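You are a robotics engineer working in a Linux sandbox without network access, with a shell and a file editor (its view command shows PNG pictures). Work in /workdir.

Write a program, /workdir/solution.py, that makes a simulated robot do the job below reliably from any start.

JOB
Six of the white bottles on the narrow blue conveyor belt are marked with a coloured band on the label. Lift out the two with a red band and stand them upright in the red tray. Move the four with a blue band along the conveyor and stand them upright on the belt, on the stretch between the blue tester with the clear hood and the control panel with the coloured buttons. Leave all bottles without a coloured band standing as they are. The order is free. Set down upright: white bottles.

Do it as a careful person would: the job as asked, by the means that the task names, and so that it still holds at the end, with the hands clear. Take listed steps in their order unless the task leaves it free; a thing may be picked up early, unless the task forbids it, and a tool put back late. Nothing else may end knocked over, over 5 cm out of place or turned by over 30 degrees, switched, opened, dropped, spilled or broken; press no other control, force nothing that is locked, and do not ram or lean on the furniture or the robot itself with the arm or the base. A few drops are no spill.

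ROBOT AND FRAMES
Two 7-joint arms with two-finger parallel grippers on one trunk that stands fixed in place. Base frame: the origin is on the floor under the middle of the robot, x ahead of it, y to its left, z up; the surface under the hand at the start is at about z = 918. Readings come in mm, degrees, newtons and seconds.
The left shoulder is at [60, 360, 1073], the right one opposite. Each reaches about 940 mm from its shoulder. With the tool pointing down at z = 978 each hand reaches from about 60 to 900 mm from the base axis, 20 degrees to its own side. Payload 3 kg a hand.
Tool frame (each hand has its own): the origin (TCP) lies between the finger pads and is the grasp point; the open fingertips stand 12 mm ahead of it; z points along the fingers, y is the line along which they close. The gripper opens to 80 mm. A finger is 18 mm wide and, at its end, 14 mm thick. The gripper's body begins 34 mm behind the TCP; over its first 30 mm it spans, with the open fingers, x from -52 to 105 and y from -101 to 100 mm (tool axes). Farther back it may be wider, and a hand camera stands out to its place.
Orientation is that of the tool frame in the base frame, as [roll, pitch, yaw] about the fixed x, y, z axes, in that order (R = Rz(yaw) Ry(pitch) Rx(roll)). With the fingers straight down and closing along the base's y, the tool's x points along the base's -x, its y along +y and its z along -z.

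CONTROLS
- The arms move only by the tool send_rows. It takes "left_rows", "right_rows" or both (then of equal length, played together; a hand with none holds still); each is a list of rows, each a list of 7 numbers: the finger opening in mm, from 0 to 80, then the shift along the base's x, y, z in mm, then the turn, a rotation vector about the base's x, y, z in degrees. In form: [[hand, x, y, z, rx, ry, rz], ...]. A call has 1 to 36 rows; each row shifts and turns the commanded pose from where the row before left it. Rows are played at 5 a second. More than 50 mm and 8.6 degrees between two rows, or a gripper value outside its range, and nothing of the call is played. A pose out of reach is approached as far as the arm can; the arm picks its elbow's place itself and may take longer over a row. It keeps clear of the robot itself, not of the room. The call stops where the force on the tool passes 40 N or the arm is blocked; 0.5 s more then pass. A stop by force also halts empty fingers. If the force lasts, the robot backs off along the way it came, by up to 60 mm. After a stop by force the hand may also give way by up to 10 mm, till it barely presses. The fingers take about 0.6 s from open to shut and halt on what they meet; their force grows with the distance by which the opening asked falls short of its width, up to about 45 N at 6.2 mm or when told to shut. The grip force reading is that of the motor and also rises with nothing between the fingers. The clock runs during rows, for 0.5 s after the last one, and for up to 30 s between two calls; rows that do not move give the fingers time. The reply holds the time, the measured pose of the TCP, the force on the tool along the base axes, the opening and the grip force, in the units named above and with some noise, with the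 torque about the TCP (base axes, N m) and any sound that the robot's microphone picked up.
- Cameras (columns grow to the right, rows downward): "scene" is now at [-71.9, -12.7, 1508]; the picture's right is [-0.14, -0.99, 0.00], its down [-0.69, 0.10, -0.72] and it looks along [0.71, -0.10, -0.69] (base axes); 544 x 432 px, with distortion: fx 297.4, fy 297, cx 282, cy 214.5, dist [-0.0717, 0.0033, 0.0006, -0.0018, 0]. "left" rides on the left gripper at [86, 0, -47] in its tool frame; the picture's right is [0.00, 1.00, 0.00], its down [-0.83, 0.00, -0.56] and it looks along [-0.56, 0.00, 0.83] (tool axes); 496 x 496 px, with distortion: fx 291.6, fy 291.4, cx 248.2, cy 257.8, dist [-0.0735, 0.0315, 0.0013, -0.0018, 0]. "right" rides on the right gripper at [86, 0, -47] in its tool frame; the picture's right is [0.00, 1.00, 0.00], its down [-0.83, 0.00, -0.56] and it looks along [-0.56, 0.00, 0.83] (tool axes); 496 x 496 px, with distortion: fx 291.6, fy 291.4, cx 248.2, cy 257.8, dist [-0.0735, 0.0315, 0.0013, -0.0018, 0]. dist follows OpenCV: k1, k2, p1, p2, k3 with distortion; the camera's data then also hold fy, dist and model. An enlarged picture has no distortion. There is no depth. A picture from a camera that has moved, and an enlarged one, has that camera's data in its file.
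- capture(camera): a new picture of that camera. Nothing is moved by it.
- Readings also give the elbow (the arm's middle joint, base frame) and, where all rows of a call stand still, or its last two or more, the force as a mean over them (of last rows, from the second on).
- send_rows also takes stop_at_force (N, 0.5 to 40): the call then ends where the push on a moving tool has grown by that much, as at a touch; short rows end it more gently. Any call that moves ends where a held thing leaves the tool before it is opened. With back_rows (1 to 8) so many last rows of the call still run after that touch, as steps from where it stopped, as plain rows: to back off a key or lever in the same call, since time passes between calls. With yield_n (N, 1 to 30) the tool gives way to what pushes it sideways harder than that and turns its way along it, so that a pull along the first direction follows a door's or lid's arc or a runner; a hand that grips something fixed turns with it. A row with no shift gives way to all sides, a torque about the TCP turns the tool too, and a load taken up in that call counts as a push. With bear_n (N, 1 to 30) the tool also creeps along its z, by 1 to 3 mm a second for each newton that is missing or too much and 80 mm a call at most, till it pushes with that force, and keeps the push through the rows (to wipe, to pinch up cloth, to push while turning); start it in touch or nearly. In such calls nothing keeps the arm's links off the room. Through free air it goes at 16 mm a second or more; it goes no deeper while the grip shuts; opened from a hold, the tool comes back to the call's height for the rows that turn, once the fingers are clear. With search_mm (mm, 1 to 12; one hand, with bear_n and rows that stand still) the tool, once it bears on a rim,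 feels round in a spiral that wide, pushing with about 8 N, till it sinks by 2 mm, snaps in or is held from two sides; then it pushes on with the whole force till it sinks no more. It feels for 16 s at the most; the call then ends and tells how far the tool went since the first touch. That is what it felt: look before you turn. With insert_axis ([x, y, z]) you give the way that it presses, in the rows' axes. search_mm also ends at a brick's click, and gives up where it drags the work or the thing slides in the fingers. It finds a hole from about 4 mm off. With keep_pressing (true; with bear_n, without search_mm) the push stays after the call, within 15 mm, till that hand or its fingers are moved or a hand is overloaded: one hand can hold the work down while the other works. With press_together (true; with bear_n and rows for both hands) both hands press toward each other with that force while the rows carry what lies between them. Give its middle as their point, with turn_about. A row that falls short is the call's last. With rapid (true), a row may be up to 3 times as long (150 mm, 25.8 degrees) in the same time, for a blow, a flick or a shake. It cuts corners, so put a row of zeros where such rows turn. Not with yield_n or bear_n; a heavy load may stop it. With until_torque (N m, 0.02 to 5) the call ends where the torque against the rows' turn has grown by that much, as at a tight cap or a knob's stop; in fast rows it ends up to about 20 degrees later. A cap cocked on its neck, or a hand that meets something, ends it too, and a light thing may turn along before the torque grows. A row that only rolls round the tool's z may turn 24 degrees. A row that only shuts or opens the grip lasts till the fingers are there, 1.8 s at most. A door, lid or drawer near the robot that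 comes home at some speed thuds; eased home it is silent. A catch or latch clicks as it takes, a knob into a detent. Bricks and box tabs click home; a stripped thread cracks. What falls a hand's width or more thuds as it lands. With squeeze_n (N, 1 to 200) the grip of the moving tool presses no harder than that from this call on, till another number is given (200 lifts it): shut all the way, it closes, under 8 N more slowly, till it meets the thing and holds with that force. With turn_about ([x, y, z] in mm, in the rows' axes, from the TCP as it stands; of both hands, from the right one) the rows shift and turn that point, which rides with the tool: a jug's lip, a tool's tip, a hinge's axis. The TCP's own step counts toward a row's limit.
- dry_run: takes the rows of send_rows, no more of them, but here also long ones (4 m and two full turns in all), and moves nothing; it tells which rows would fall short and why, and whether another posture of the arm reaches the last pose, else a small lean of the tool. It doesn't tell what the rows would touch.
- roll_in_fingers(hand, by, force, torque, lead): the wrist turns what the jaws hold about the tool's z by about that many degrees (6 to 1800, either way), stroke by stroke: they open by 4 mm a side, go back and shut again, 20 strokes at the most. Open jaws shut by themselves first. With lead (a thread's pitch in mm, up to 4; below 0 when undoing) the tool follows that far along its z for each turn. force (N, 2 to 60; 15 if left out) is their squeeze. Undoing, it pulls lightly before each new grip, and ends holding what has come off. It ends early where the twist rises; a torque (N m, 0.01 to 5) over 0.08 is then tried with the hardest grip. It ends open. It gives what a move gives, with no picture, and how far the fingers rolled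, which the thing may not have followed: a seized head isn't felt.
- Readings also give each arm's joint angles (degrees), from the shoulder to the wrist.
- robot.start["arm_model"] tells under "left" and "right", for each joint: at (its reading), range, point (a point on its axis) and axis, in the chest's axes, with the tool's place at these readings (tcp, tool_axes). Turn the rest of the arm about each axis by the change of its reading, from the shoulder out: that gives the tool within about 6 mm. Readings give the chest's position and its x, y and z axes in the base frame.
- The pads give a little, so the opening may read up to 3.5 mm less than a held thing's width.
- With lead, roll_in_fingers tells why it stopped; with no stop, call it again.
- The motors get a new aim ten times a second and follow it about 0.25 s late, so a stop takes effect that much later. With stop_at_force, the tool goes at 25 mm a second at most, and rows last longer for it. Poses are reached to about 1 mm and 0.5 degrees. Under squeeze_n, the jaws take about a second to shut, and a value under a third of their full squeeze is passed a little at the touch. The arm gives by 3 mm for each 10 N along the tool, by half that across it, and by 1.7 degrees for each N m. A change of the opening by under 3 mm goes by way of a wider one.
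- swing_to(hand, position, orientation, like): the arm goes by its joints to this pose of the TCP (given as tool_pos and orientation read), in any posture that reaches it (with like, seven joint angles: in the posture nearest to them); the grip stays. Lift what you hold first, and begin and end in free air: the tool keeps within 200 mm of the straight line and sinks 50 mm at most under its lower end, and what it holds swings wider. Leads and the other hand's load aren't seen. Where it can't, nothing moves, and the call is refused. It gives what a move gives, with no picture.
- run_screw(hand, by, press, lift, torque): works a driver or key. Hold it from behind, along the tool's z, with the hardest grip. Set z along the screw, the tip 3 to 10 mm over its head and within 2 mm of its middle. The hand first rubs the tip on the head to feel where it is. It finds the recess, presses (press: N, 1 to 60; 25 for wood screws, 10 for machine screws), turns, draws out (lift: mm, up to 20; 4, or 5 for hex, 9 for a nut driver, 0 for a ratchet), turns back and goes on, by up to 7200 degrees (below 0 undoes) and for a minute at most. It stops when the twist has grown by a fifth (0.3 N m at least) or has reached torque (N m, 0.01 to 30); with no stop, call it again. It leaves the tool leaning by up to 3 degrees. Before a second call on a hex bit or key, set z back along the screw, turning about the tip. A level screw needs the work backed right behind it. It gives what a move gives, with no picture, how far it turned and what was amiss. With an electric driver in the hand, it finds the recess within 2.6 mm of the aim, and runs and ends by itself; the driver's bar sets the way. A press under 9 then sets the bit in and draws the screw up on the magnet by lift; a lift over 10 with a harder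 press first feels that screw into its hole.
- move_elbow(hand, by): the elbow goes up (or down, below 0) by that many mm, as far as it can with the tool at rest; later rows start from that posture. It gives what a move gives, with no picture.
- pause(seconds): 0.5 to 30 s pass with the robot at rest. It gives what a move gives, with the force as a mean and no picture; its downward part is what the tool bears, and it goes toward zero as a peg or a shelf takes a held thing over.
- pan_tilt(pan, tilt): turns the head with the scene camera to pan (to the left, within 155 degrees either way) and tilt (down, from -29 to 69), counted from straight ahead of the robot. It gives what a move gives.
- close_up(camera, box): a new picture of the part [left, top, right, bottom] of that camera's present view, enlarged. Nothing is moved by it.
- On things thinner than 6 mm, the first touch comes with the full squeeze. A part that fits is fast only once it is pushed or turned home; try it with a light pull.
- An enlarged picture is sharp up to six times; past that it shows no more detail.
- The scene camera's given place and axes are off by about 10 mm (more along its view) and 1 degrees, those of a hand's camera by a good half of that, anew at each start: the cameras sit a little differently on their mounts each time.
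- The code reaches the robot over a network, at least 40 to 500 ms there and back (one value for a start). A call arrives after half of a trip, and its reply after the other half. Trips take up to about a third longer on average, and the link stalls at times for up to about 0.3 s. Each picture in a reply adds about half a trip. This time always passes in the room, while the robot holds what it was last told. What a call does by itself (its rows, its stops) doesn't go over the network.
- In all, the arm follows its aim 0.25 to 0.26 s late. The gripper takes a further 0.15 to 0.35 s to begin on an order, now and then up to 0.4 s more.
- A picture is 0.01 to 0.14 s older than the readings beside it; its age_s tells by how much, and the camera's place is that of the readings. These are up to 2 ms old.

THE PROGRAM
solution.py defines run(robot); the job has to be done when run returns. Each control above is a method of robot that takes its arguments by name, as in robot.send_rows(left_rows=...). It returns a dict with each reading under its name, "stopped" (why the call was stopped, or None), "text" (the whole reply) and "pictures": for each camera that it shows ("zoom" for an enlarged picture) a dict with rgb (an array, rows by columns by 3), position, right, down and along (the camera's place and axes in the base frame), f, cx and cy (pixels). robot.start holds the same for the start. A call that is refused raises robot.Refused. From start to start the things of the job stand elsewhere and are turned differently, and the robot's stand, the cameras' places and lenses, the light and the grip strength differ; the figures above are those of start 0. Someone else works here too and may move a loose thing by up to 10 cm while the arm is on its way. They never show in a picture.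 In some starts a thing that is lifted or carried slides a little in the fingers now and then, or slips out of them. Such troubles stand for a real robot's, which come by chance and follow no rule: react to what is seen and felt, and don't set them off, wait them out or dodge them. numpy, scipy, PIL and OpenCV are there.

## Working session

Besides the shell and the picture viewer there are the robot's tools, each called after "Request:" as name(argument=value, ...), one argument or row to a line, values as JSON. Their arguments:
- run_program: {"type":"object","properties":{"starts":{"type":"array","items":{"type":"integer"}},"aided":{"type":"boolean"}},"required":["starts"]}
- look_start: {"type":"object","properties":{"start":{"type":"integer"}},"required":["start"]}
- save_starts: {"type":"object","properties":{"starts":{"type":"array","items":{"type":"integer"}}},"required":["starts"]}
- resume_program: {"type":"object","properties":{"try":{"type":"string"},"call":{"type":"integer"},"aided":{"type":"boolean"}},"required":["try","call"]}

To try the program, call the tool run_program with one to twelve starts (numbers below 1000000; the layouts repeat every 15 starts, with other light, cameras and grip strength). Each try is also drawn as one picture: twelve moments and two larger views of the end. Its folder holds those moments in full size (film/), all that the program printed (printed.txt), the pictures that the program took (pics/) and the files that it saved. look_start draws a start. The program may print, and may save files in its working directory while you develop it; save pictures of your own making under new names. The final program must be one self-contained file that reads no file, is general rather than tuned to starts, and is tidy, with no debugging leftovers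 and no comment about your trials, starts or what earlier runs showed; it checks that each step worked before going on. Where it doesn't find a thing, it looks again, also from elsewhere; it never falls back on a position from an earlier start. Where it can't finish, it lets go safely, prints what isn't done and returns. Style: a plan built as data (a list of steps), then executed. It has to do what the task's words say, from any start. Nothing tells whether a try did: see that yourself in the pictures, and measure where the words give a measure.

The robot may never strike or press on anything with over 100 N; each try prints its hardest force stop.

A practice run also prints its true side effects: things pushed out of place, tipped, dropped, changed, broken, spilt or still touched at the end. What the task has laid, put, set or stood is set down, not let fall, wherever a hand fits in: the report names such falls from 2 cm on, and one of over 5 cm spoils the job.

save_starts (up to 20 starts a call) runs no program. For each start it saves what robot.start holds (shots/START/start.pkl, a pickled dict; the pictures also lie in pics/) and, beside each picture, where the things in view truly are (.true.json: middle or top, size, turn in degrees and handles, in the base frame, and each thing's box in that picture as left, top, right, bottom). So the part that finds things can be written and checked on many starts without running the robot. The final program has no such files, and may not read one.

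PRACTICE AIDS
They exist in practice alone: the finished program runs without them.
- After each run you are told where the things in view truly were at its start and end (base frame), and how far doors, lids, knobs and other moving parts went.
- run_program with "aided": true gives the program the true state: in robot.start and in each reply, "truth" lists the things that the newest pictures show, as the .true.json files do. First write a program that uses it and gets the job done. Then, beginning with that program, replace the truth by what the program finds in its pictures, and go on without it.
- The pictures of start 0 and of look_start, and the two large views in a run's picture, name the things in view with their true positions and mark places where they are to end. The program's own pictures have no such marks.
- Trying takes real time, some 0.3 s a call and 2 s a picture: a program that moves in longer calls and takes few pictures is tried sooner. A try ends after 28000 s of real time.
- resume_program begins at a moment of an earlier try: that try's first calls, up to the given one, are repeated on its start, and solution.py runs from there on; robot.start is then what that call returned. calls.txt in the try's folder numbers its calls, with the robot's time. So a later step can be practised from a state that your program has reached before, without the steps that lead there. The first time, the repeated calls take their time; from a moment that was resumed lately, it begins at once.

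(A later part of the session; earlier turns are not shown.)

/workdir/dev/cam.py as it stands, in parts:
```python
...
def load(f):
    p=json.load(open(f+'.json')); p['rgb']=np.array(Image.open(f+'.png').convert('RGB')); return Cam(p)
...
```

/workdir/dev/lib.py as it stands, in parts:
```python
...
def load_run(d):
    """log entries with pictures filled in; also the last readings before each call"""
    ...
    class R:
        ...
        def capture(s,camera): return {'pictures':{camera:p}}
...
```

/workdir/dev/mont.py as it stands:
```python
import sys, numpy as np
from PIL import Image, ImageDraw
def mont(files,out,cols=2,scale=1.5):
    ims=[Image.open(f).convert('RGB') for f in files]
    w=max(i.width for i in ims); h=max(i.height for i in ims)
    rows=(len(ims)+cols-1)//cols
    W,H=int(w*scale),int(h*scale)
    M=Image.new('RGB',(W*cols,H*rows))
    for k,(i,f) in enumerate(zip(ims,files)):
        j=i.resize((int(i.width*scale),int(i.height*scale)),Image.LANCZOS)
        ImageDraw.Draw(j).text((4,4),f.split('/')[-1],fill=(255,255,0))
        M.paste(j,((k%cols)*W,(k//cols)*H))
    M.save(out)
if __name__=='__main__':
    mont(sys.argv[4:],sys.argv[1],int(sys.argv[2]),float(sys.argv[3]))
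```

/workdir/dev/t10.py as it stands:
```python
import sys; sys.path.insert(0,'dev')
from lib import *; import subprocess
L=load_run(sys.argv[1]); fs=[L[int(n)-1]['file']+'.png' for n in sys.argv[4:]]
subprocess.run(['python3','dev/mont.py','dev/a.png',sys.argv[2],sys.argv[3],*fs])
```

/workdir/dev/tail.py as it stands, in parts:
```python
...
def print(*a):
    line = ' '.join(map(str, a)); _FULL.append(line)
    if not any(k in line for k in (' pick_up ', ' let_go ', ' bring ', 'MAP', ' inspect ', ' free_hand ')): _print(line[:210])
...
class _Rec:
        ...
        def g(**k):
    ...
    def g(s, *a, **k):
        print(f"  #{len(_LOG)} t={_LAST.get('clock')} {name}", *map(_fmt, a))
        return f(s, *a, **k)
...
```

```bash
cd /workdir; cat > dev/t23.py <<'E'
# calls with forces and the true pose of the bottle nearest to the moving hand
import sys; sys.path.insert(0,'dev')
from lib import *
L=load_run(sys.argv[1]); a,b=int(sys.argv[2]),int(sys.argv[3]); h='right'
for n,e in enumerate(L[a-1:b],a):
    r=e['reply']; s=''
    if e['name']=='send_rows':
        h='left' if 'left_rows' in e['args'] else 'right'
        s=f"{h} {len(e['args'][h+'_rows'])} t={r['clock']} {r[h+'_tool_pos']} o={r[h+'_orientation']} w={r[h+'_grip_width']} F={r[h+'_wrist_force']} {'STOP' if r['stopped'] else ''}"
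    else: s=e['name']+' '+(e['file'] or '').split('/')[-1]
    if 'truth' in r and e['last'] and e['name']!='dry_run':
        p=np.array(e['last'][h+'_tool_pos']); bs=[t for t in r['truth'] if t['name'] in('sample bottle','reject bottle')]
        if bs and r.get('pictures'):
            t=min(bs,key=lambda t:np.linalg.norm(np.array(t['centre'][:2])-p[:2])); s+=f"   | {t['centre']} tilt {t['tilt']} z {t['foot_top_z']}"
    print(n,s)
E
python3 dev/t23.py runs/018_start78 128 146; python3 dev/t23.py runs/018_start80 228 244; python3 dev/t10.py runs/018_start78 4 0.8 134 138 143 145
```

```text
128 right 3 t=215.8 [651.2, -51.5, 1006.1] o=[-179.8, 0.0, 142.1] w=27.9 F=[-0.3, -0.4, -0.6] 
129 right 4 t=217.4 [651.0, -51.8, 1019.4] o=[-179.8, 0.0, 142.6] w=27.9 F=[0.6, 0.4, -1.3] 
130 right 9 t=219.9 [686.3, -122.8, 1019.2] o=[179.8, 0.4, 142.6] w=27.9 F=[0.0, -0.9, -1.0] 
131 capture 152_right   | [687.0, -122.0, 977.0] tilt 1 z [930.0, 1024.0]
132 capture 153_scene   | [687.0, -122.0, 977.0] tilt 1 z [930.0, 1024.0]
133 right 11 t=224.1 [727.4, -208.5, 1020.1] o=[179.8, -0.3, 142.6] w=27.9 F=[0.7, 0.9, -0.8] 
134 capture 155_right   | [727.0, -207.0, 979.0] tilt 1 z [932.0, 1026.0]
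135 capture 156_scene   | [727.0, -207.0, 979.0] tilt 1 z [932.0, 1026.0]
136 close_up 157_zoom   | [727.0, -207.0, 979.0] tilt 1 z [932.0, 1026.0]
137 right 12 t=228.8 [770.3, -312.6, 1021.2] o=[-179.8, 0.0, 142.6] w=27.9 F=[-0.2, 0.8, -1.6] 
138 capture 159_right   | [770.0, -312.0, 980.0] tilt 1 z [933.0, 1027.0]
139 capture 160_scene   | [770.0, -313.0, 980.0] tilt 1 z [933.0, 1027.0]
140 right 13 t=232.3 [770.7, -313.2, 1008.1] o=[-179.8, 0.0, 142.6] w=27.9 F=[-0.7, -0.2, 0.5] STOP
141 right 3 t=233.9 [770.7, -313.2, 1008.0] o=[-179.8, 0.0, 142.6] w=41.6 F=[0.4, -0.1, 0.8] 
142 right 6 t=235.7 [770.5, -313.4, 1051.5] o=[-179.8, 0.0, 142.6] w=41.6 F=[-0.4, 0.4, -1.6] 
143 capture 164_right   | [774.0, -307.0, 1010.0] tilt 1 z [963.0, 1057.0]
144 right 17 t=240.0 [329.8, -539.9, 1219.8] o=[-179.9, 0.1, 179.9] w=41.6 F=[0.1, 0.6, -0.2] 
145 swing_to 
146 right 16 t=245.3 [736.5, -315.6, 1151.0] o=[-179.9, -0.2, -176.2] w=79.7 F=[0.1, -0.4, 0.7] 
228 right 4 t=450.2 [650.2, -51.4, 1019.7] o=[179.8, -0.2, 149.9] w=27.8 F=[0.1, 0.0, -1.5] 
229 right 11 t=453.2 [693.7, -135.7, 1017.6] o=[-179.5, -0.5, 150.3] w=27.8 F=[-1.3, -0.6, -0.8] 
230 capture 263_right   | [694.0, -137.0, 977.0] tilt 2 z [929.0, 1024.0]
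231 capture 264_scene   | [694.0, -137.0, 977.0] tilt 2 z [929.0, 1024.0]
232 right 11 t=458.2 [729.5, -230.7, 1021.2] o=[179.8, -0.3, 149.9] w=27.8 F=[-0.2, 0.1, -0.6] 
233 capture 266_right   | [730.0, -233.0, 979.0] tilt 1 z [932.0, 1026.0]
234 capture 267_scene   | [730.0, -233.0, 980.0] tilt 1 z [933.0, 1027.0]
235 close_up 268_zoom   | [730.0, -233.0, 980.0] tilt 1 z [933.0, 1027.0]
236 right 13 t=464.1 [769.5, -341.6, 1020.6] o=[179.8, -0.3, 149.8] w=27.8 F=[0.3, 0.4, -0.4] 
237 capture 270_right   | [770.0, -343.0, 979.0] tilt 1 z [932.0, 1026.0]
238 capture 271_scene   | [770.0, -343.0, 979.0] tilt 1 z [932.0, 1026.0]
239 right 12 t=468.4 [769.9, -342.0, 1008.4] o=[179.8, -0.3, 149.9] w=27.8 F=[-0.3, 0.3, -0.7] STOP
240 right 3 t=469.9 [769.9, -342.0, 1008.0] o=[179.8, -0.3, 149.9] w=41.9 F=[0.6, -0.5, -0.8] 
241 right 6 t=471.9 [769.4, -341.2, 1050.8] o=[179.8, -0.3, 149.9] w=41.9 F=[-0.5, -0.4, -1.2] 
242 capture 275_right   | [767.0, -348.0, 1009.0] tilt 0 z [963.0, 1056.0]
243 right 8 t=474.9 [735.6, -343.0, 1152.7] o=[-179.9, 0.2, -178.1] w=79.8 F=[-0.6, 0.1, 0.5] 
244 capture 277_right   | [684.0, -389.0, 935.0] tilt 91 z [910.0, 960.0]Traceback (most recent call last):
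  File "/workdir/dev/t10.py", line 3, in <module>
    L=load_run(sys.argv[1]); fs=[L[int(n)-1]['file']+'.png' for n in sys.argv[4:]]
                                 ~~~~~~~~~~~~~~~~~~~^~~~~~~
TypeError: unsupported operand type(s) for +: 'NoneType' and 'str'
```

```bash
cd /workdir; python3 dev/mont.py dev/a.png 4 0.9 runs/018_start78/pics/159_right.png runs/018_start78/pics/164_right.png runs/018_start80/pics/270_right.png runs/018_start80/pics/275_right.png; python3 - <<'E'
import pickle
for d,ns in (('78',(140,141,142,144)),('80',(239,240,241,243))):
    log=pickle.load(open(f'/workdir/runs/018_start{d}/log.pkl','rb'))
    for n in ns:
        name,a,r=log[n-1]; print(n,a['right_rows'][:2],{k:v for k,v in a.items() if 'rows' not in k}); print('   ',' | '.join(l for l in r['text'].splitlines() if not l.startswith(('left','chest','head','right_joint','right_elbow','right_orient')))[:420])
E
```

```text
140 [[0.0, 0.0, 0.0, -1.967346938775563, -4.292506415803301e-15, -5.565970692561154e-15, 6.3733878104125415e-15], [0.0, 0.0, 0.0, -1.9673469387754494, 0.0, 0.0, 0.0]] {'stop_at_force': 3}
    clock: 232.3 | right_tool_pos: [770.7, -313.2, 1008.1] | right_wrist_force: [-0.7, -0.2, 0.5] | right_torque: [-0.02, 0.01, 0.04] | right_grip_width: 27.9 | right_grip_force: 35.0 | right joints allow a turn about the tool's z of: [70.0, -280.0] | stopped in row 9 (right hand): the force on the tool changed by as much as was asked; the commanded pose now lies on the row's line, as far along as the tool got
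141 [[42.0, 0, 0, 0, 0, 0, 0], [42.0, 0, 0, 0, 0, 0, 0]] {}
    clock: 233.9 | right_tool_pos: [770.7, -313.2, 1008.0] | right_wrist_force: [0.4, -0.1, 0.8] | right_mean force: [0.04, 0.08, -0.19] | right_torque: [-0.01, 0.0, -0.05] | right_grip_width: 41.6 | right_grip_force: 0.2 | right joints allow a turn about the tool's z of: [70.0, -280.0]
142 [[42.0, 0.0, 0.0, 3.4597701149425575, -4.292506415803301e-15, -5.565970692561154e-15, 6.3733878104125415e-15], [42.0, 0.0, 0.0, 7.413793103448256, 0.0, 0.0, 0.0]] {}
    clock: 235.7 | right_tool_pos: [770.5, -313.4, 1051.5] | right_wrist_force: [-0.4, 0.4, -1.6] | right_torque: [-0.02, -0.01, 0.0] | right_grip_width: 41.6 | right_grip_force: 0.0 | right joints allow a turn about the tool's z of: [70.0, -270.0]
144 [[42.0, -9.771517301826066, -5.026619343005166, 3.7377994673272497, 0.0035439135131267617, -0.0026690936641978126, 0.8296362018290424], [42.0, -19.54303460521578, -10.05323868681478, 7.475598935252947, 0.007202279386345146, -0.005183129813293916, 1.6592724013035918]] {}
    clock: 240.0 | right_tool_pos: [329.8, -539.9, 1219.8] | right_wrist_force: [0.1, 0.6, -0.2] | right_torque: [-0.02, 0.01, 0.02] | right_grip_width: 41.6 | right_grip_force: 0.0 | right joints allow a turn about the tool's z of: [220.0, -250.0]
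239 [[0.0, 0.0, 0.0, -1.9829787234042442, -3.727212517340059e-17, -1.7393658414253607e-16, -6.361691739882868e-15], [0.0, 0.0, 0.0, -1.9829787234042442, 0.0, 0.0, 0.0]] {'stop_at_force': 3}
    clock: 468.4 | right_tool_pos: [769.9, -342.0, 1008.4] | right_wrist_force: [-0.3, 0.3, -0.7] | right_torque: [0.01, 0.01, 0.04] | right_grip_width: 27.8 | right_grip_force: 31.0 | right joints allow a turn about the tool's z of: [90.0, -260.0] | stopped in row 8 (right hand): the force on the tool changed by as much as was asked; the commanded pose now lies on the row's line, as far along as the tool got
240 [[42.0, 0, 0, 0, 0, 0, 0], [42.0, 0, 0, 0, 0, 0, 0]] {}
    clock: 469.9 | right_tool_pos: [769.9, -342.0, 1008.0] | right_wrist_force: [0.6, -0.5, -0.8] | right_mean force: [-0.04, 0.0, -0.62] | right_torque: [0.0, 0.0, -0.03] | right_grip_width: 41.9 | right_grip_force: 0.1 | right joints allow a turn about the tool's z of: [90.0, -260.0]
241 [[42.0, 0.0, 0.0, 3.4597701149425575, -1.1181637552020177e-16, -1.6151254241806922e-16, -6.361497614230925e-15], [42.0, 0.0, 0.0, 7.413793103448256, 0.0, 0.0, 0.0]] {}
    clock: 471.9 | right_tool_pos: [769.4, -341.2, 1050.8] | right_wrist_force: [-0.5, -0.4, -1.2] | right_torque: [0.01, -0.01, 0.01] | right_grip_width: 41.9 | right_grip_force: 0.1 | right joints allow a turn about the tool's z of: [80.0, -260.0]
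243 [[80.0, -1.846788678255507, -0.06983386076473153, 5.45210337326148, -0.017496725534361986, -0.00894232293615392, 1.72133951709765], [80.0, -3.7859167908026166, -0.14315941458198722, 11.176811916304132, -0.0349953478653554, -0.01995760947509559, 3.528736177204193]] {}
    clock: 474.9 | right_tool_pos: [735.6, -343.0, 1152.7] | right_wrist_force: [-0.6, 0.1, 0.5] | right_torque: [0.02, -0.02, 0.01] | right_grip_width: 79.8 | right_grip_force: 0.1 | right joints allow a turn about the tool's z of: [110.0, -230.0]
```

View /workdir/dev/a.png

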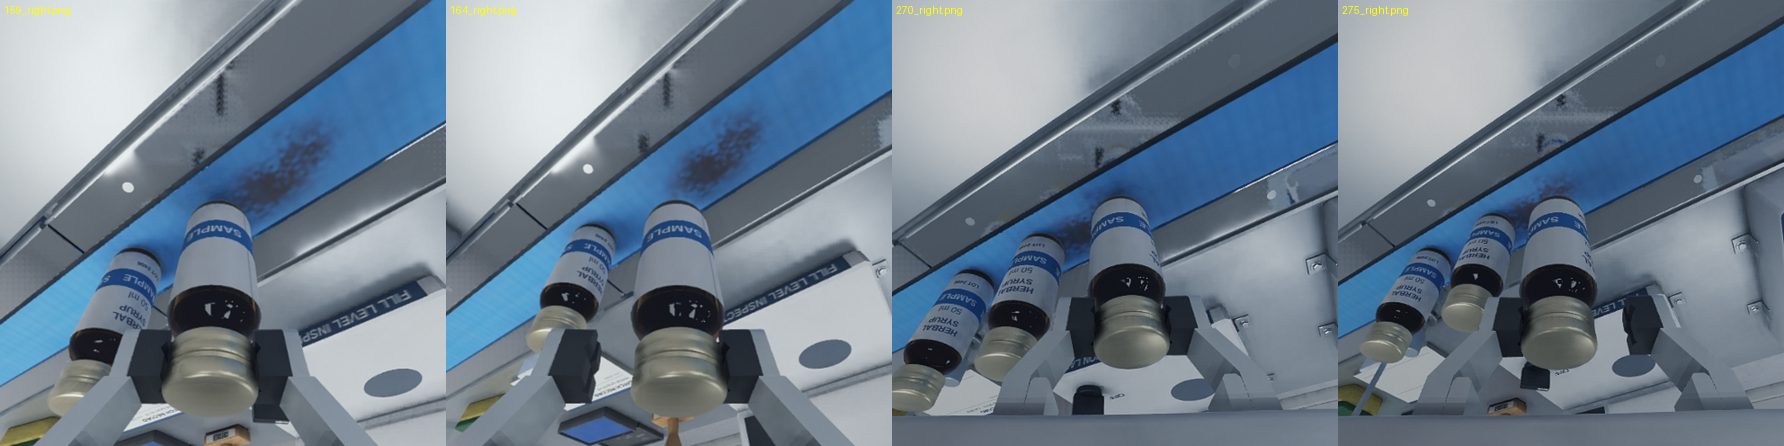

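```bash
cd /workdir; sed -n 138,144p runs/018_start78/calls.txt | cut -c1-150; cat > solution.py <<'E'
import numpy as np
def run(robot):
    def show(tag):
        r=robot.capture(camera='right')
        t=min((t for t in r['truth'] if t['name']=='sample bottle'),key=lambda t:np.hypot(t['centre'][0]-770,t['centre'][1]+313))
        print(tag,r.get('clock'),t['centre'],t['tilt'])
    def go(w,dz,n=2):
        r=robot.send_rows(right_rows=[[w,0,0,dz/n,0,0,0]]*n); print('  ',r['clock'],r['right_tool_pos'],r['right_grip_width'],r['right_wrist_force'])
    show('before')
    go(42,0,3); show('opened')
    go(42,6); show('up 6')
    for k in range(6):
        r=robot.pause(seconds=2); print('  ',r['clock'],r.get('right_mean force')); show('pause')
E
```

```text
138 228.9 s capture
139 229.4 s capture
140 232.3 s send_rows
141 233.9 s send_rows
142 235.7 s send_rows
143 235.8 s capture
144 240.0 s send_rows
```

Request:
resume_program(
  try="018_start78",
  call=140,
  aided=true,
)

```text
start 78: the program ran to its end; ended at 252 s after 17 calls; force stops 0; side effects: sample bottle tipped; picture: runs/019_start78/film.png
truly, at the start (base frame, mm): reject bottle middle [770.0, 228.0, 966.0], turned 90.0 degrees; red reject tray top [369.0, 6.0, 921.0], turned 87.0 degrees; reject bottle middle [699.0, 42.0, 964.0], turned -180.0 degrees; sample bottle middle [723.0, -30.0, 964.0], turned 179.0 degrees; belt's infeed stretch top [770.0, -280.0, 920.0], turned 0.0 degrees; sample bottle middle [783.0, 75.0, 966.0], turned -2.0 degrees; sample bottle middle [770.0, 183.0, 966.0], turned 180.0 degrees; sample bottle middle [770.0, 318.0, 966.0], turned 0.0 degrees; gold cap middle [546.0, 371.0, 1011.0], turned -89.0 degrees; gold cap middle [604.0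, 368.0, 1011.0], turned -96.0 degrees; white bottle middle [546.0, 371.0, 968.0], turned -89.0 degrees; gold cap middle [547.0, 451.0, 1011.0], turned -103.0 degrees; white bottle middle [604.0, 368.0, 968.0], turned -96.0 degrees; gold cap middle [665.0, 368.0, 1011.0], turned -113.0 degrees; gold cap middle [605.0, 452.0, 1011.0], turned -70.0 degrees; white bottle middle [547.0, 451.0, 968.0], turned -103.0 degrees
truly, at the end (base frame, mm): reject bottle middle [770.0, 228.0, 966.0], turned 90.0 degrees; red reject tray top [369.0, 6.0, 921.0], turned 87.0 degrees; reject bottle middle [376.0, 47.0, 968.0], turned 180.0 degrees; sample bottle middle [769.0, -384.0, 966.0], turned 179.0 degrees; belt's infeed stretch top [770.0, -280.0, 920.0], turned 0.0 degrees; sample bottle middle [783.0, -298.0, 937.0], turned -41.0 degrees; sample bottle middle [770.0, 183.0, 966.0], turned 180.0 degrees; sample bottle middle [770.0, 318.0, 966.0], turned 0.0 degrees; gold cap middle [769.0, -384.0, 1009.0], turned 179.0 degrees; gold cap middle [755.0, -330.0, 937.0], turned -41.0 degrees; stop gate middle [828.0, -494.0, 981.0], turned to 0.0 degrees (shut 0.0, open 90.0); inspection lamp switch middle [950.0, -388.0, 951.0], turned to 0.0 degrees (shut 0.0, open 90.0); speed dial middle [645.0, -525.0, 986.0], turned to 45.0 degrees (shut 0.0, open 90.0); start button middle [557.0, -515.0, 982.0], slid to -0.0 (shut 0.0, open 4.0); gold cap middle [546.0, 528.0, 1011.0], turned -87.0 degrees; batch record pad middle [915.0, -570.0, 921.0], turned -90.0 degrees
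truly, parts that move: start button slides from 0 (shut) to 4 (open) mm: -0 at the start, -0 to -0 on the way, -0 at the end; stop button slides from 0 (shut) to 4 (open) mm: -0 at the start, -0 to -0 on the way, -0 at the end; jog button slides from 0 (shut) to 4 (open) mm: -0 at the start, -0 to -0 on the way, -0 at the end; test button slides from 0 (shut) to 4 (open) mm: -0 at the start, -0 to -0 on the way, -0 at the end; speed dial turns from 0 (shut) to 90 (open) degrees: 45 at the start, 45 to 45 on the way, 45 at the end; stop gate turns from 0 (shut) to 90 (open) degrees: 0 at the start, 0 to 0 on the way, 0 at the end; direction switch turns from 0 (shut) to 90 (open) degrees: 0 at the start, 0 to 0 on the way, 0 at the end; tester hood turns from 0 (shut) to 95 (open) degrees: -0 at the start, -0 to -0 on the way, -0 at the end
before None [770.0, -312.0, 967.0] 1
   234.1 [770.5, -312.7, 1008.2] 41.6 [0.3, 1.0, -0.5]
opened None [775.0, -307.0, 967.0] 1
   235.3 [770.6, -313.2, 1014.1] 41.6 [0.4, 0.0, -0.7]
up 6 None [774.0, -307.0, 973.0] 1
   238.0 [-0.09, 0.04, -1.22]
pause None [774.0, -307.0, 972.0] 1
   240.8 [0.07, -0.01, -1.18]
pause None [788.0, -293.0, 954.0] 61
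   243.6 [0.06, 0.15, -0.01]
pause None [783.0, -298.0, 937.0] 90
   246.3 [0.11, -0.07, 0.05]
pause None [783.0, -298.0, 937.0] 90
   249.1 [0.03, 0.01, 0.1]
pause None [783.0, -298.0, 937.0] 90
   251.9 [-0.11, -0.02, -0.02]
pause None [783.0, -298.0, 937.0] 90
```

```bash
cd /workdir; cat > dev/x_head.py <<'E'
import numpy as np
def run(robot):
    def show(tag):
        r=robot.capture(camera='right')
        t=min((t for t in r['truth'] if t['name']=='sample bottle'),key=lambda t:np.hypot(t['centre'][0]-770,t['centre'][1]+313))
        print(tag,t['centre'],t['tilt']); return np.array(t['centre'])
    def go(w,dz,n=2,side=0,**k):
        d=np.array([0.607,0.794])*side
        r=robot.send_rows(right_rows=[[w,d[0]/n,d[1]/n,dz/n,0,0,0]]*n,**k); print('  ',r['clock'],r['right_tool_pos'],r['right_grip_width'],r['right_wrist_force'],bool(r['stopped']))
E
cat dev/x_head.py > solution.py; cat >> solution.py <<'E'
    go(42,0,3); show('opened')
    go(0,0,3); show('closed')
    go(42,0,3); show('opened again')
    go(42,-3,3,stop_at_force=6); show('pushed down')
    go(42,3,2); show('up')
    go(42,0,2,side=3); show('side')
    go(42,0,2,side=-3); show('back')
    go(42,6); show('up 6')
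E
```

```text
(no output)
```

Request:
resume_program(
  try="018_start78",
  call=140,
  aided=true,
)

```text
start 78: the program ran to its end; ended at 244 s after 16 calls; force stops 0; side effects: none; picture: runs/020_start78/film.png
truly, at the start (base frame, mm): reject bottle middle [770.0, 228.0, 966.0], turned 90.0 degrees; red reject tray top [369.0, 6.0, 921.0], turned 87.0 degrees; reject bottle middle [699.0, 42.0, 964.0], turned -180.0 degrees; sample bottle middle [723.0, -30.0, 964.0], turned 179.0 degrees; belt's infeed stretch top [770.0, -280.0, 920.0], turned 0.0 degrees; sample bottle middle [783.0, 75.0, 966.0], turned -2.0 degrees; sample bottle middle [770.0, 183.0, 966.0], turned 180.0 degrees; sample bottle middle [770.0, 318.0, 966.0], turned 0.0 degrees; gold cap middle [546.0, 371.0, 1011.0], turned -89.0 degrees; gold cap middle [604.0, 368.0, 1011.0], turned -96.0 degrees; white bottle middle [546.0, 371.0, 968.0], turned -89.0 degrees; gold cap middle [547.0, 451.0, 1011.0], turned -103.0 degrees; white bottle middle [604.0, 368.0, 968.0], turned -96.0 degrees; gold cap middle [665.0, 368.0, 1011.0], turned -113.0 degrees; gold cap middle [605.0, 452.0, 1011.0], turned -70.0 degrees; white bottle middle [547.0, 451.0, 968.0], turned -103.0 degrees
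truly, at the end (base frame, mm): reject bottle middle [770.0, 228.0, 966.0], turned 90.0 degrees; red reject tray top [369.0, 6.0, 921.0], turned 87.0 degrees; reject bottle middle [376.0, 47.0, 968.0], turned 180.0 degrees; sample bottle middle [769.0, -384.0, 966.0], turned 179.0 degrees; belt's infeed stretch top [770.0, -280.0, 920.0], turned 0.0 degrees; sample bottle middle [772.0, -311.0, 966.0], turned -1.0 degrees; sample bottle middle [770.0, 183.0, 966.0], turned 180.0 degrees; sample bottle middle [770.0, 318.0, 966.0], turned 0.0 degrees; gold cap middle [772.0, -311.0, 1009.0], turned -1.0 degrees; gold cap middle [769.0, -384.0, 1009.0], turned 179.0 degrees; stop gate middle [828.0, -494.0, 981.0], turned to 0.0 degrees (shut 0.0, open 90.0); inspection lamp switch middle [950.0, -388.0, 951.0], turned to 0.0 degrees (shut 0.0, open 90.0); speed dial middle [645.0, -525.0, 986.0], turned to 45.0 degrees (shut 0.0, open 90.0); start button middle [557.0, -515.0, 982.0], slid to -0.0 (shut 0.0, open 4.0); gold cap middle [546.0, 528.0, 1011.0], turned -87.0 degrees; batch record pad middle [915.0, -570.0, 921.0], turned -90.0 degrees
truly, parts that move: stop gate turns from 0 (shut) to 90 (open) degrees: 0 at the start, 0 to 0 on the way, 0 at the end; inspection lamp switch turns from 0 (shut) to 90 (open) degrees: 0 at the start, 0 to 0 on the way, 0 at the end; speed dial turns from 0 (shut) to 90 (open) degrees: 45 at the start, 45 to 45 on the way, 45 at the end; start button slides from 0 (shut) to 4 (open) mm: -0 at the start, -0 to -0 on the way, -0 at the end
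   233.9 [770.5, -312.8, 1008.1] 41.6 [-0.5, -0.2, -0.7] False
opened [774.0, -307.0, 967.0] 0
   235.7 [770.6, -312.7, 1008.3] 27.9 [0.2, -0.2, 0.8] False
closed [771.0, -312.0, 967.0] 1
   237.5 [770.6, -312.7, 1008.3] 41.9 [1.6, 0.4, 0.6] False
opened again [772.0, -311.0, 966.0] 0
   238.8 [770.6, -312.8, 1005.2] 41.9 [-0.5, 0.0, -0.6] False
pushed down [772.0, -311.0, 966.0] 0
   240.0 [770.7, -313.0, 1008.1] 41.9 [-0.4, 0.3, 0.8] False
up [772.0, -311.0, 966.0] 0
   241.2 [772.4, -310.6, 1008.1] 41.9 [-0.5, -0.2, 0.2] False
side [772.0, -311.0, 966.0] 0
   242.3 [770.3, -313.4, 1008.7] 41.9 [0.0, -0.2, 0.1] False
back [772.0, -311.0, 966.0] 0
   243.5 [770.3, -313.6, 1014.6] 41.9 [0.9, 0.5, 0.3] False
up 6 [772.0, -311.0, 966.0] 0
```

```bash
cd /workdir; cat > dev/t24.py <<'E'
# how far does a bottle move while the fingers open?
import sys; sys.path.insert(0,'dev')
from lib import *
rows=[]
for d in sys.argv[1:]:
    log=pickle.load(open(d+'/log.pkl','rb'))
    for n in range(1,len(log)-2):
        name,a,r=log[n]
        if name!='send_rows' or log[n-1][0]!='send_rows': continue
        h='left' if 'left_rows' in a else 'right'; p=log[n-1][2]
        if a[h+'_rows'][0]==[42.0,0,0,0,0,0,0] and 23<p[h+'_grip_width']<31:
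            tcp=np.array(r[h+'_tool_pos'])
            def near(r):
                t=min((t for t in r['truth'] if t['name'] in('sample bottle','reject bottle')),key=lambda t:np.linalg.norm(t['centre'][:2]-tcp[:2])); return np.array(t['centre']+[t['tilt']])
            b0,b1,b2=near(p),near(r),near(log[n+1][2])
            rows.append((int(d.split('start')[1]),n+1,np.linalg.norm((b1-b0)[:2]),np.linalg.norm((b2-b0)[:2]),(b2-b1)[2],tcp[2]-b0[2],p[h+'_grip_width'],p[h+'_grip_force'],b0[3],b0[2]-b2[2]))
rows=np.array(rows); print(len(rows),np.percentile(rows[:,2],[50,90,97])); print(rows[(rows[:,2]>2.1)|(rows[:,4]>1)])
print(np.percentile(rows[:,5],[5,25,50,75,95]),np.percentile(rows[:,6],[5,25,50,75,95]))
E
python3 dev/t24.py runs/01[5678]_*
```

```text
304 [0.   1.41 4.39]
[[ 47.    77.     4.47   4.47   0.    52.3   26.9   32.9    1.     1.  ]
 [ 49.   230.     2.24   2.24   0.    56.6   27.2   27.4    2.     1.  ]
 [ 53.   145.     2.24   2.24   0.    54.8   27.6   23.4    1.     1.  ]
 [ 53.   266.     3.61   3.61   0.    41.7   27.7   23.3    0.     0.  ]
 [ 56.   226.     2.83   2.83   0.    55.3   27.4   22.9    4.     1.  ]
 [ 57.   189.    15.81  15.81   0.    14.6   27.4   24.4   67.    88.  ]
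 [ 60.   198.     9.    11.    -1.    41.2   27.3   40.7    0.     1.  ]
 [ 64.    92.     2.24   2.24   0.    52.9   27.3   36.5    0.     1.  ]
 [ 65.   213.     8.49   7.07  -1.    40.7   27.6   43.1    0.     1.  ]
 [ 68.    56.     7.     7.     0.    41.7   27.4   39.4    0.     0.  ]
 [ 72.    93.     2.83   2.83   0.    42.3   27.8   38.8    3.     1.  ]
 [ 73.    61.     6.08   6.08   0.    41.3   27.6   30.8    0.     1.  ]
 [ 73.   236.     6.4    6.4   -1.    41.2   27.5   30.7    1.     1.  ]
 [ 76.   112.     3.16   3.16   0.    54.4   27.5   26.     3.     1.  ]
 [ 78.   141.     6.4    6.4   43.    41.    27.9   35.     1.   -43.  ]
 [ 78.   272.     7.07   7.07  -1.    40.8   27.8   34.8    0.     1.  ]
 [ 80.   240.     7.21   6.4   43.    41.    27.8   31.     1.   -43.  ]]
[41.2 41.7 42.1 42.6 53.1] [27.2 27.5 27.6 27.8 28. ]
```

```bash
cd /workdir; cat > dev/t25.py <<'E'
import sys; sys.path.insert(0,'dev')
from lib import *
rows=[]
for d in sys.argv[1:]:
    log=pickle.load(open(d+'/log.pkl','rb')); g={}
    for n in range(1,len(log)-2):
        name,a,r=log[n]
        if name!='send_rows' or log[n-1][0]!='send_rows': continue
        h='left' if 'left_rows' in a else 'right'; p=log[n-1][2]; tcp=np.array(r[h+'_tool_pos'])
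        def near(r):
            t=min((t for t in r['truth'] if t['name'] in('sample bottle','reject bottle')),key=lambda t:np.linalg.norm(t['centre'][:2]-tcp[:2])); return t
        if a[h+'_rows'][0]==[0.0,0,0,0,0,0,0]:
            t=near(p); o=r[h+'_orientation']; from scipy.spatial.transform import Rotation as R
            T=R.from_euler('xyz',o,degrees=True).as_matrix()
            g[h]=(tcp[2]-t['foot_top_z'][0],np.degrees(np.arccos(-T[2,2])),*((np.array(t['centre'])-tcp)*[1,1,0]@T)[:2],r[h+'_grip_width'])
        if a[h+'_rows'][0]==[42.0,0,0,0,0,0,0] and 23<p[h+'_grip_width']<31 and h in g:
            b0,b1=np.array(near(p)['centre']),np.array(near(r)['centre'])
            if tcp[2]-b0[2]<46: rows.append((int(d.split('start')[1]),n+1,np.linalg.norm((b1-b0)[:2]),*g[h],tcp[2]-b0[2],p[h+'_grip_force']))
rows=np.array(rows); print('start call moved graspH lean offx offy width relH force'); print(rows[rows[:,2]>3.4])
for lo in np.arange(86,92,0.5):
    m=(rows[:,3]>=lo)&(rows[:,3]<lo+.5); print(lo,m.sum(),(rows[m,2]>3.4).sum(),end=' | ')
print()
for lo in np.arange(39,46,0.5):
    m=(rows[:,-2]>=lo)&(rows[:,-2]<lo+.5); print(lo,m.sum(),(rows[m,2]>3.4).sum(),end=' | ')
print(); print([(l,(abs(rows[:,4]-l)<3).sum()) for l in (0,8,15,21,27)])
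E
python3 dev/t25.py runs/01[5678]_*
```

```text
start call moved graspH lean offx offy width relH force
[[ 53.   266.     3.61  87.6    0.32   0.12  -1.6   27.8   41.7   23.3 ]
 [ 57.   189.    15.81  87.8    0.42  -1.52  -0.86  27.4   14.6   24.4 ]
 [ 60.   198.     9.    88.4    0.22  -0.79  -1.2   27.3   41.2   40.7 ]
 [ 65.   213.     8.49  87.8    0.1    0.1   -0.3   27.7   40.7   43.1 ]
 [ 68.    56.     7.    87.7    0.1   -0.9    0.7   27.5   41.7   39.4 ]
 [ 73.    61.     6.08  88.3    8.01   0.39   0.2   27.6   41.3   30.8 ]
 [ 73.   236.     6.4   87.9    0.28  -0.44  -1.27  27.7   41.2   30.7 ]
 [ 78.   141.     6.4   88.1    0.2    1.08   1.06  27.9   41.    35.  ]
 [ 78.   272.     7.07  88.6    0.     0.8   -0.41  27.8   40.8   34.8 ]
 [ 80.   240.     7.21  88.3    0.36  -1.02  -0.56  27.8   41.    31.  ]]
86.0 0 0 | 86.5 0 0 | 87.0 1 0 | 87.5 6 5 | 88.0 34 4 | 88.5 90 1 | 89.0 91 0 | 89.5 40 0 | 90.0 16 0 | 90.5 1 0 | 91.0 0 0 | 91.5 0 0 | 
39.0 0 0 | 39.5 0 0 | 40.0 1 0 | 40.5 5 2 | 41.0 26 5 | 41.5 85 2 | 42.0 100 0 | 42.5 39 0 | 43.0 16 0 | 43.5 5 0 | 44.0 1 0 | 44.5 0 0 | 45.0 0 0 | 45.5 1 0 | 
[(0, np.int64(203)), (8, np.int64(54)), (15, np.int64(14)), (21, np.int64(6)), (27, np.int64(0))]/workdir/dev/t25.py:15: RuntimeWarning: invalid value encountered in arccos
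  g[h]=(tcp[2]-t['foot_top_z'][0],np.degrees(np.arccos(-T[2,2])),*((np.array(t['centre'])-tcp)*[1,1,0]@T)[:2],r[h+'_grip_width'])
```

```bash
cd /workdir; ls; ls src dev; wc -l src/*.py; cat dev/build.sh; cat dev/tail.py
```

```text
dev
pics
runs
shots
solution.py
src
start0
dev:
_built.py
a.png
b.png
build.sh
cal1.py
cam.py
caps.pkl
e1.py
e2.py
e3.py
e4.py
e5.py
ed.py
g1.py
g2.py
lib.py
m0.png
m004.npy
m1.png
m2.png
m3.png
mont.py
s10.txt
src_v1
src_v2
src_v3
t1.py
t10.py
t11.py
t12.py
t13.py
t14.py
t15.py
t16.py
t17.py
t18.py
t19.py
t2.py
t20.py
t21.py
t22.py
t23.py
t24.py
t25.py
t3.py
t4.py
t5.py
t6.py
t7.py
t8.py
t9.py
tail.py
tri1.py
tri2.py
vis0.py
x_head.py

src:
p1_head.py
p2_view.py
p3_world.py
p4_paths.py
p5_arm.py
p6_job.py
   66 src/p1_head.py
  364 src/p2_view.py
  295 src/p3_world.py
  294 src/p4_paths.py
  110 src/p5_arm.py
  455 src/p6_job.py
 1584 total
#!/bin/bash
# build.sh [mode [state.json]]
cd /workdir; cat src/p*.py > solution.py
if [ -n "$1" ]; then sed "s/@MODE@/$1/" dev/tail.py >> solution.py; echo "_STATE = $( [ -n "$2" ] && cat $2 || echo None )" >> solution.py; fi
python3 -c "import ast;ast.parse(open('solution.py').read())" && wc -l solution.py


# ======== development logging ========
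import pickle as _pk, traceback as _tb, time as _time
_MODE = "@MODE@"
_print = print
_FULL = []
def print(*a):
    line = ' '.join(map(str, a)); _FULL.append(line)
    if not any(k in line for k in (' pick_up ', ' let_go ', ' bring ', 'MAP', ' inspect ', ' free_hand ')): _print(line[:210])
_real_run = run
_LOG = []
_LAST = {}
class _Rec:
    def __init__(s, r):
        s.r = r; s.start = r.start; s.Refused = r.Refused
    def __getattr__(s, n):
        f = getattr(s.r, n)
        def g(**k):
            rep = f(**k)
            _LOG.append((n, k, {a: ({c: {x: y for x, y in p.items() if x != 'rgb'} for c, p in b.items()} if a == 'pictures' else b) for a, b in rep.items()}))
            _LAST.update({a: b for a, b in rep.items() if a in ('clock',)})
            if rep.get('stopped') and k.get('stop_at_force') != 3:
                h = 'left' if 'left_rows' in k else 'right'
                print(f"      #{len(_LOG)} stop: {rep['stopped']} | {rep.get(h+'_tool_pos')} w={rep.get(h+'_grip_width')} F={rep.get(h+'_wrist_force')}")
            for line in rep['text'].splitlines():
                if 'sound' in line or 'heard' in line or 'would fall' in line: print(f"      #{len(_LOG)}", line[:200])
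            return rep
        return g
def _fmt(a):
    if isinstance(a, Bottle): return f"{a.band}@{np.round(a.xy,1).tolist()}"
    if isinstance(a, Arm): return f"{a.hand}@{np.round(a.pose.position,1).tolist()} w={a.width}"
    if isinstance(a, Carry): return f"carry({a.hand} cost={a.cost:.1f} lean={a.lean:.0f} yaw={a.yaws[0]}->{a.yaws[-1]} to={a.places[-1].round().tolist()} zmax={a.places[:,2].max():.0f})"
    if isinstance(a, Fallen): return f"fallen {a.band} mid={a.point(46).round(1).tolist()} head={heading(a.axis):.0f} up={a.axis[2]:.2f}"
    if isinstance(a, Pose): return f"pose({a.position.round(1).tolist()} yaw={a.yaw:.0f} lean={a.lean:.0f})"
    if isinstance(a, np.ndarray): return str(a.round().tolist())
    return '' if callable(a) else str(a)
def _trace(name):
    f = getattr(Job, name)
    def g(s, *a, **k):
        print(f"  #{len(_LOG)} t={_LAST.get('clock')} {name}", *map(_fmt, a))
        return f(s, *a, **k)
    setattr(Job, name, g)
for _n in ('search', 'inspect', 'bring', 'pick_up', 'let_go', 'free_hand', 'stand_up', 'find_fallen', 'hold_upright'):
    if hasattr(Job, _n): _trace(_n)
_attempt = attempt
def attempt(name, action, *a):
    def g(*a):
        try: action(*a)
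        except Trouble: raise
        except Exception:
            print('CRASH', _tb.format_exc().replace('\n', ' | ')[-200:]); _FULL.append(_tb.format_exc()); raise
    return _attempt(name, g, *a)
def _dump(job):
    w = job.world
    print('MAP belt', w.belt, 'tester', w.tester_y, 'panel', w.panel_y, 'tray', w.tray)
    print('MAP', [_fmt(b) for b in w.marked()], len(w.bottles))
    print('MAP mounts', [a.mount.round(2).tolist() for a in job.arms.values()], job.scene_mount.round(2).tolist())
_plan = Job.make_plan
def _plan2(s):
    if s.surveyed and s.last_place is not None:
        w = s.world; f = lambda v: np.round(v, 2).tolist()
        d = dict(mounts=[f(a.mount) for a in s.arms.values()], scene=f(s.scene_mount), belt=f([*w.belt.origin, w.belt.angle]), tray=f([*w.tray.origin, w.tray.angle]),
                 ends=f([w.tester_y, w.panel_y]), last=f(s.last_place), bottles=[[*f(b.xy), b.band] for b in w.bottles])
        open(f'state_{len(_LOG)}.txt', 'w').write(repr(d))
    return _plan(s)
Job.make_plan = _plan2
_survey = Job.survey
_fh = find_hanging
def find_hanging(view, band, grip, yaw, before):
    foot, axis, sh = r = _fh(view, band, grip, yaw, before)
    F = at_height(unit(np.array([yaw, yaw + 90])), 0.0); c = foot + CAP_H * axis - grip
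    d = np.r_[-c[2], F @ c, np.degrees(np.arcsin(F @ axis))]
    if np.abs(d).max() > 5.5 or sh.mean() < 0.68: print(f"      #{len(_LOG)} HANG slide/off/tilt {d.round(1).tolist()} shares {sh.astype(float).round(2).tolist()} at {grip.round().tolist()}")
    return r
_mt = World.move_tray
def _mt2(s, t):
    print(f"      #{len(_LOG)} TRAY MOVED", s.tray, t); _mt(s, t)
World.move_tray = _mt2
def _survey2(s, _):
    if _STATE:
        w = s.world; d = _STATE
        for a, m in zip(s.arms.values(), d['mounts']): a.mount[:] = m
        s.scene_mount[:] = d['scene']; w.belt = Frame(np.array(d['belt'][:2]), d['belt'][2]); w.tray = Frame(np.array(d['tray'][:2]), d['tray'][2])
        w.tester_y, w.panel_y = d['ends']; s.last_place = np.array(d['last']); s.surveyed = True
        for x, y, band in d['bottles']:
            w.bottles.append(Bottle(np.array([x, y]), 2.0)); w.bottles[-1].votes[band] = 1.0
        s.from_head()
        return
    try: _survey(s, _)
    finally: _dump(s)
    if _MODE == 'survey': raise SystemExit
Job.survey = _survey2
_RNG = [None]; _DROPS = [0]
if 'drop' in _MODE:
    _haul = Job.haul
    def _haul2(s, arm, way, speed):
        over = s.world.floor(way[-1].position) == TRAY_Z or s.world.floor(arm.pose.position) == TRAY_Z
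        if speed == 60 and _DROPS[0] < 2 and _RNG[0].random() < (0.3 if over else 0.1):
            _DROPS[0] += 1; k = int(_RNG[0].integers(2, max(len(way) - 3, 3)))
            print(f"  #{len(_LOG)} TEST DROP", _fmt(arm.load), way[k].position.round())
            _haul(s, arm, way[:k], speed)
            fine = between([arm.pose, *way[k:k + 8]], 12.0)
            rows = arm.rows(Pose(*(v[1:] for v in fine)))
            for r in rows: r[0] = 33.0
            arm.send(rows); arm.opening = 33.0
            s.last_place = arm.pose.position[:2]
            raise Trouble('test drop')
        return _haul(s, arm, way, speed)
    Job.haul = _haul2
if 'shift' in _MODE:
    _appr = Job.approach; _N = [0]
    def _appr2(s, bottle):
        w, rng = s.world, _RNG[0]
        if rng.random() < 0.3 and _N[0] < 4:
            _N[0] += 1; d = unit(rng.uniform(0, 360)) * rng.uniform(25, 100)
            if bottle.band == 'red' and rng.random() < 0.7:
                print(f"  #{len(_LOG)} TEST TRAY", d.round()); _mt(w, Frame(w.tray.origin + d, w.tray.angle + rng.uniform(-15, 15)))
            else:
                for _ in range(50):
                    if distance(w.taken(bottle), bottle.xy + d).min() > 42 and -150 < w.belt.to_local(bottle.xy + d)[0] < 30 and w.floor(bottle.xy + d) != TRAY_Z: break
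                    d = unit(rng.uniform(0, 360)) * rng.uniform(25, 100)
                print(f"  #{len(_LOG)} TEST BOTTLE", _fmt(bottle), d.round()); bottle.xy = bottle.xy + d
        return _appr(s, bottle)
    Job.approach = _appr2
def run(robot):
    _RNG[0] = np.random.default_rng(int(abs(sum(robot.start['left_tool_pos']) + 7 * sum(robot.start['right_tool_pos'])) * 10))
    try:
        _real_run(_Rec(robot))
    except SystemExit:
        pass
    except Exception:
        _tb.print_exc(); print(_tb.format_exc())
    finally:
        _pk.dump(_LOG, open('log.pkl', 'wb')); _pk.dump({k: v for k, v in robot.start.items() if k != 'pictures'}, open('start.pkl', 'wb'))
        print('END', len(_LOG)); open('full.txt', 'w').write('\n'.join(_FULL) + '\n')
```

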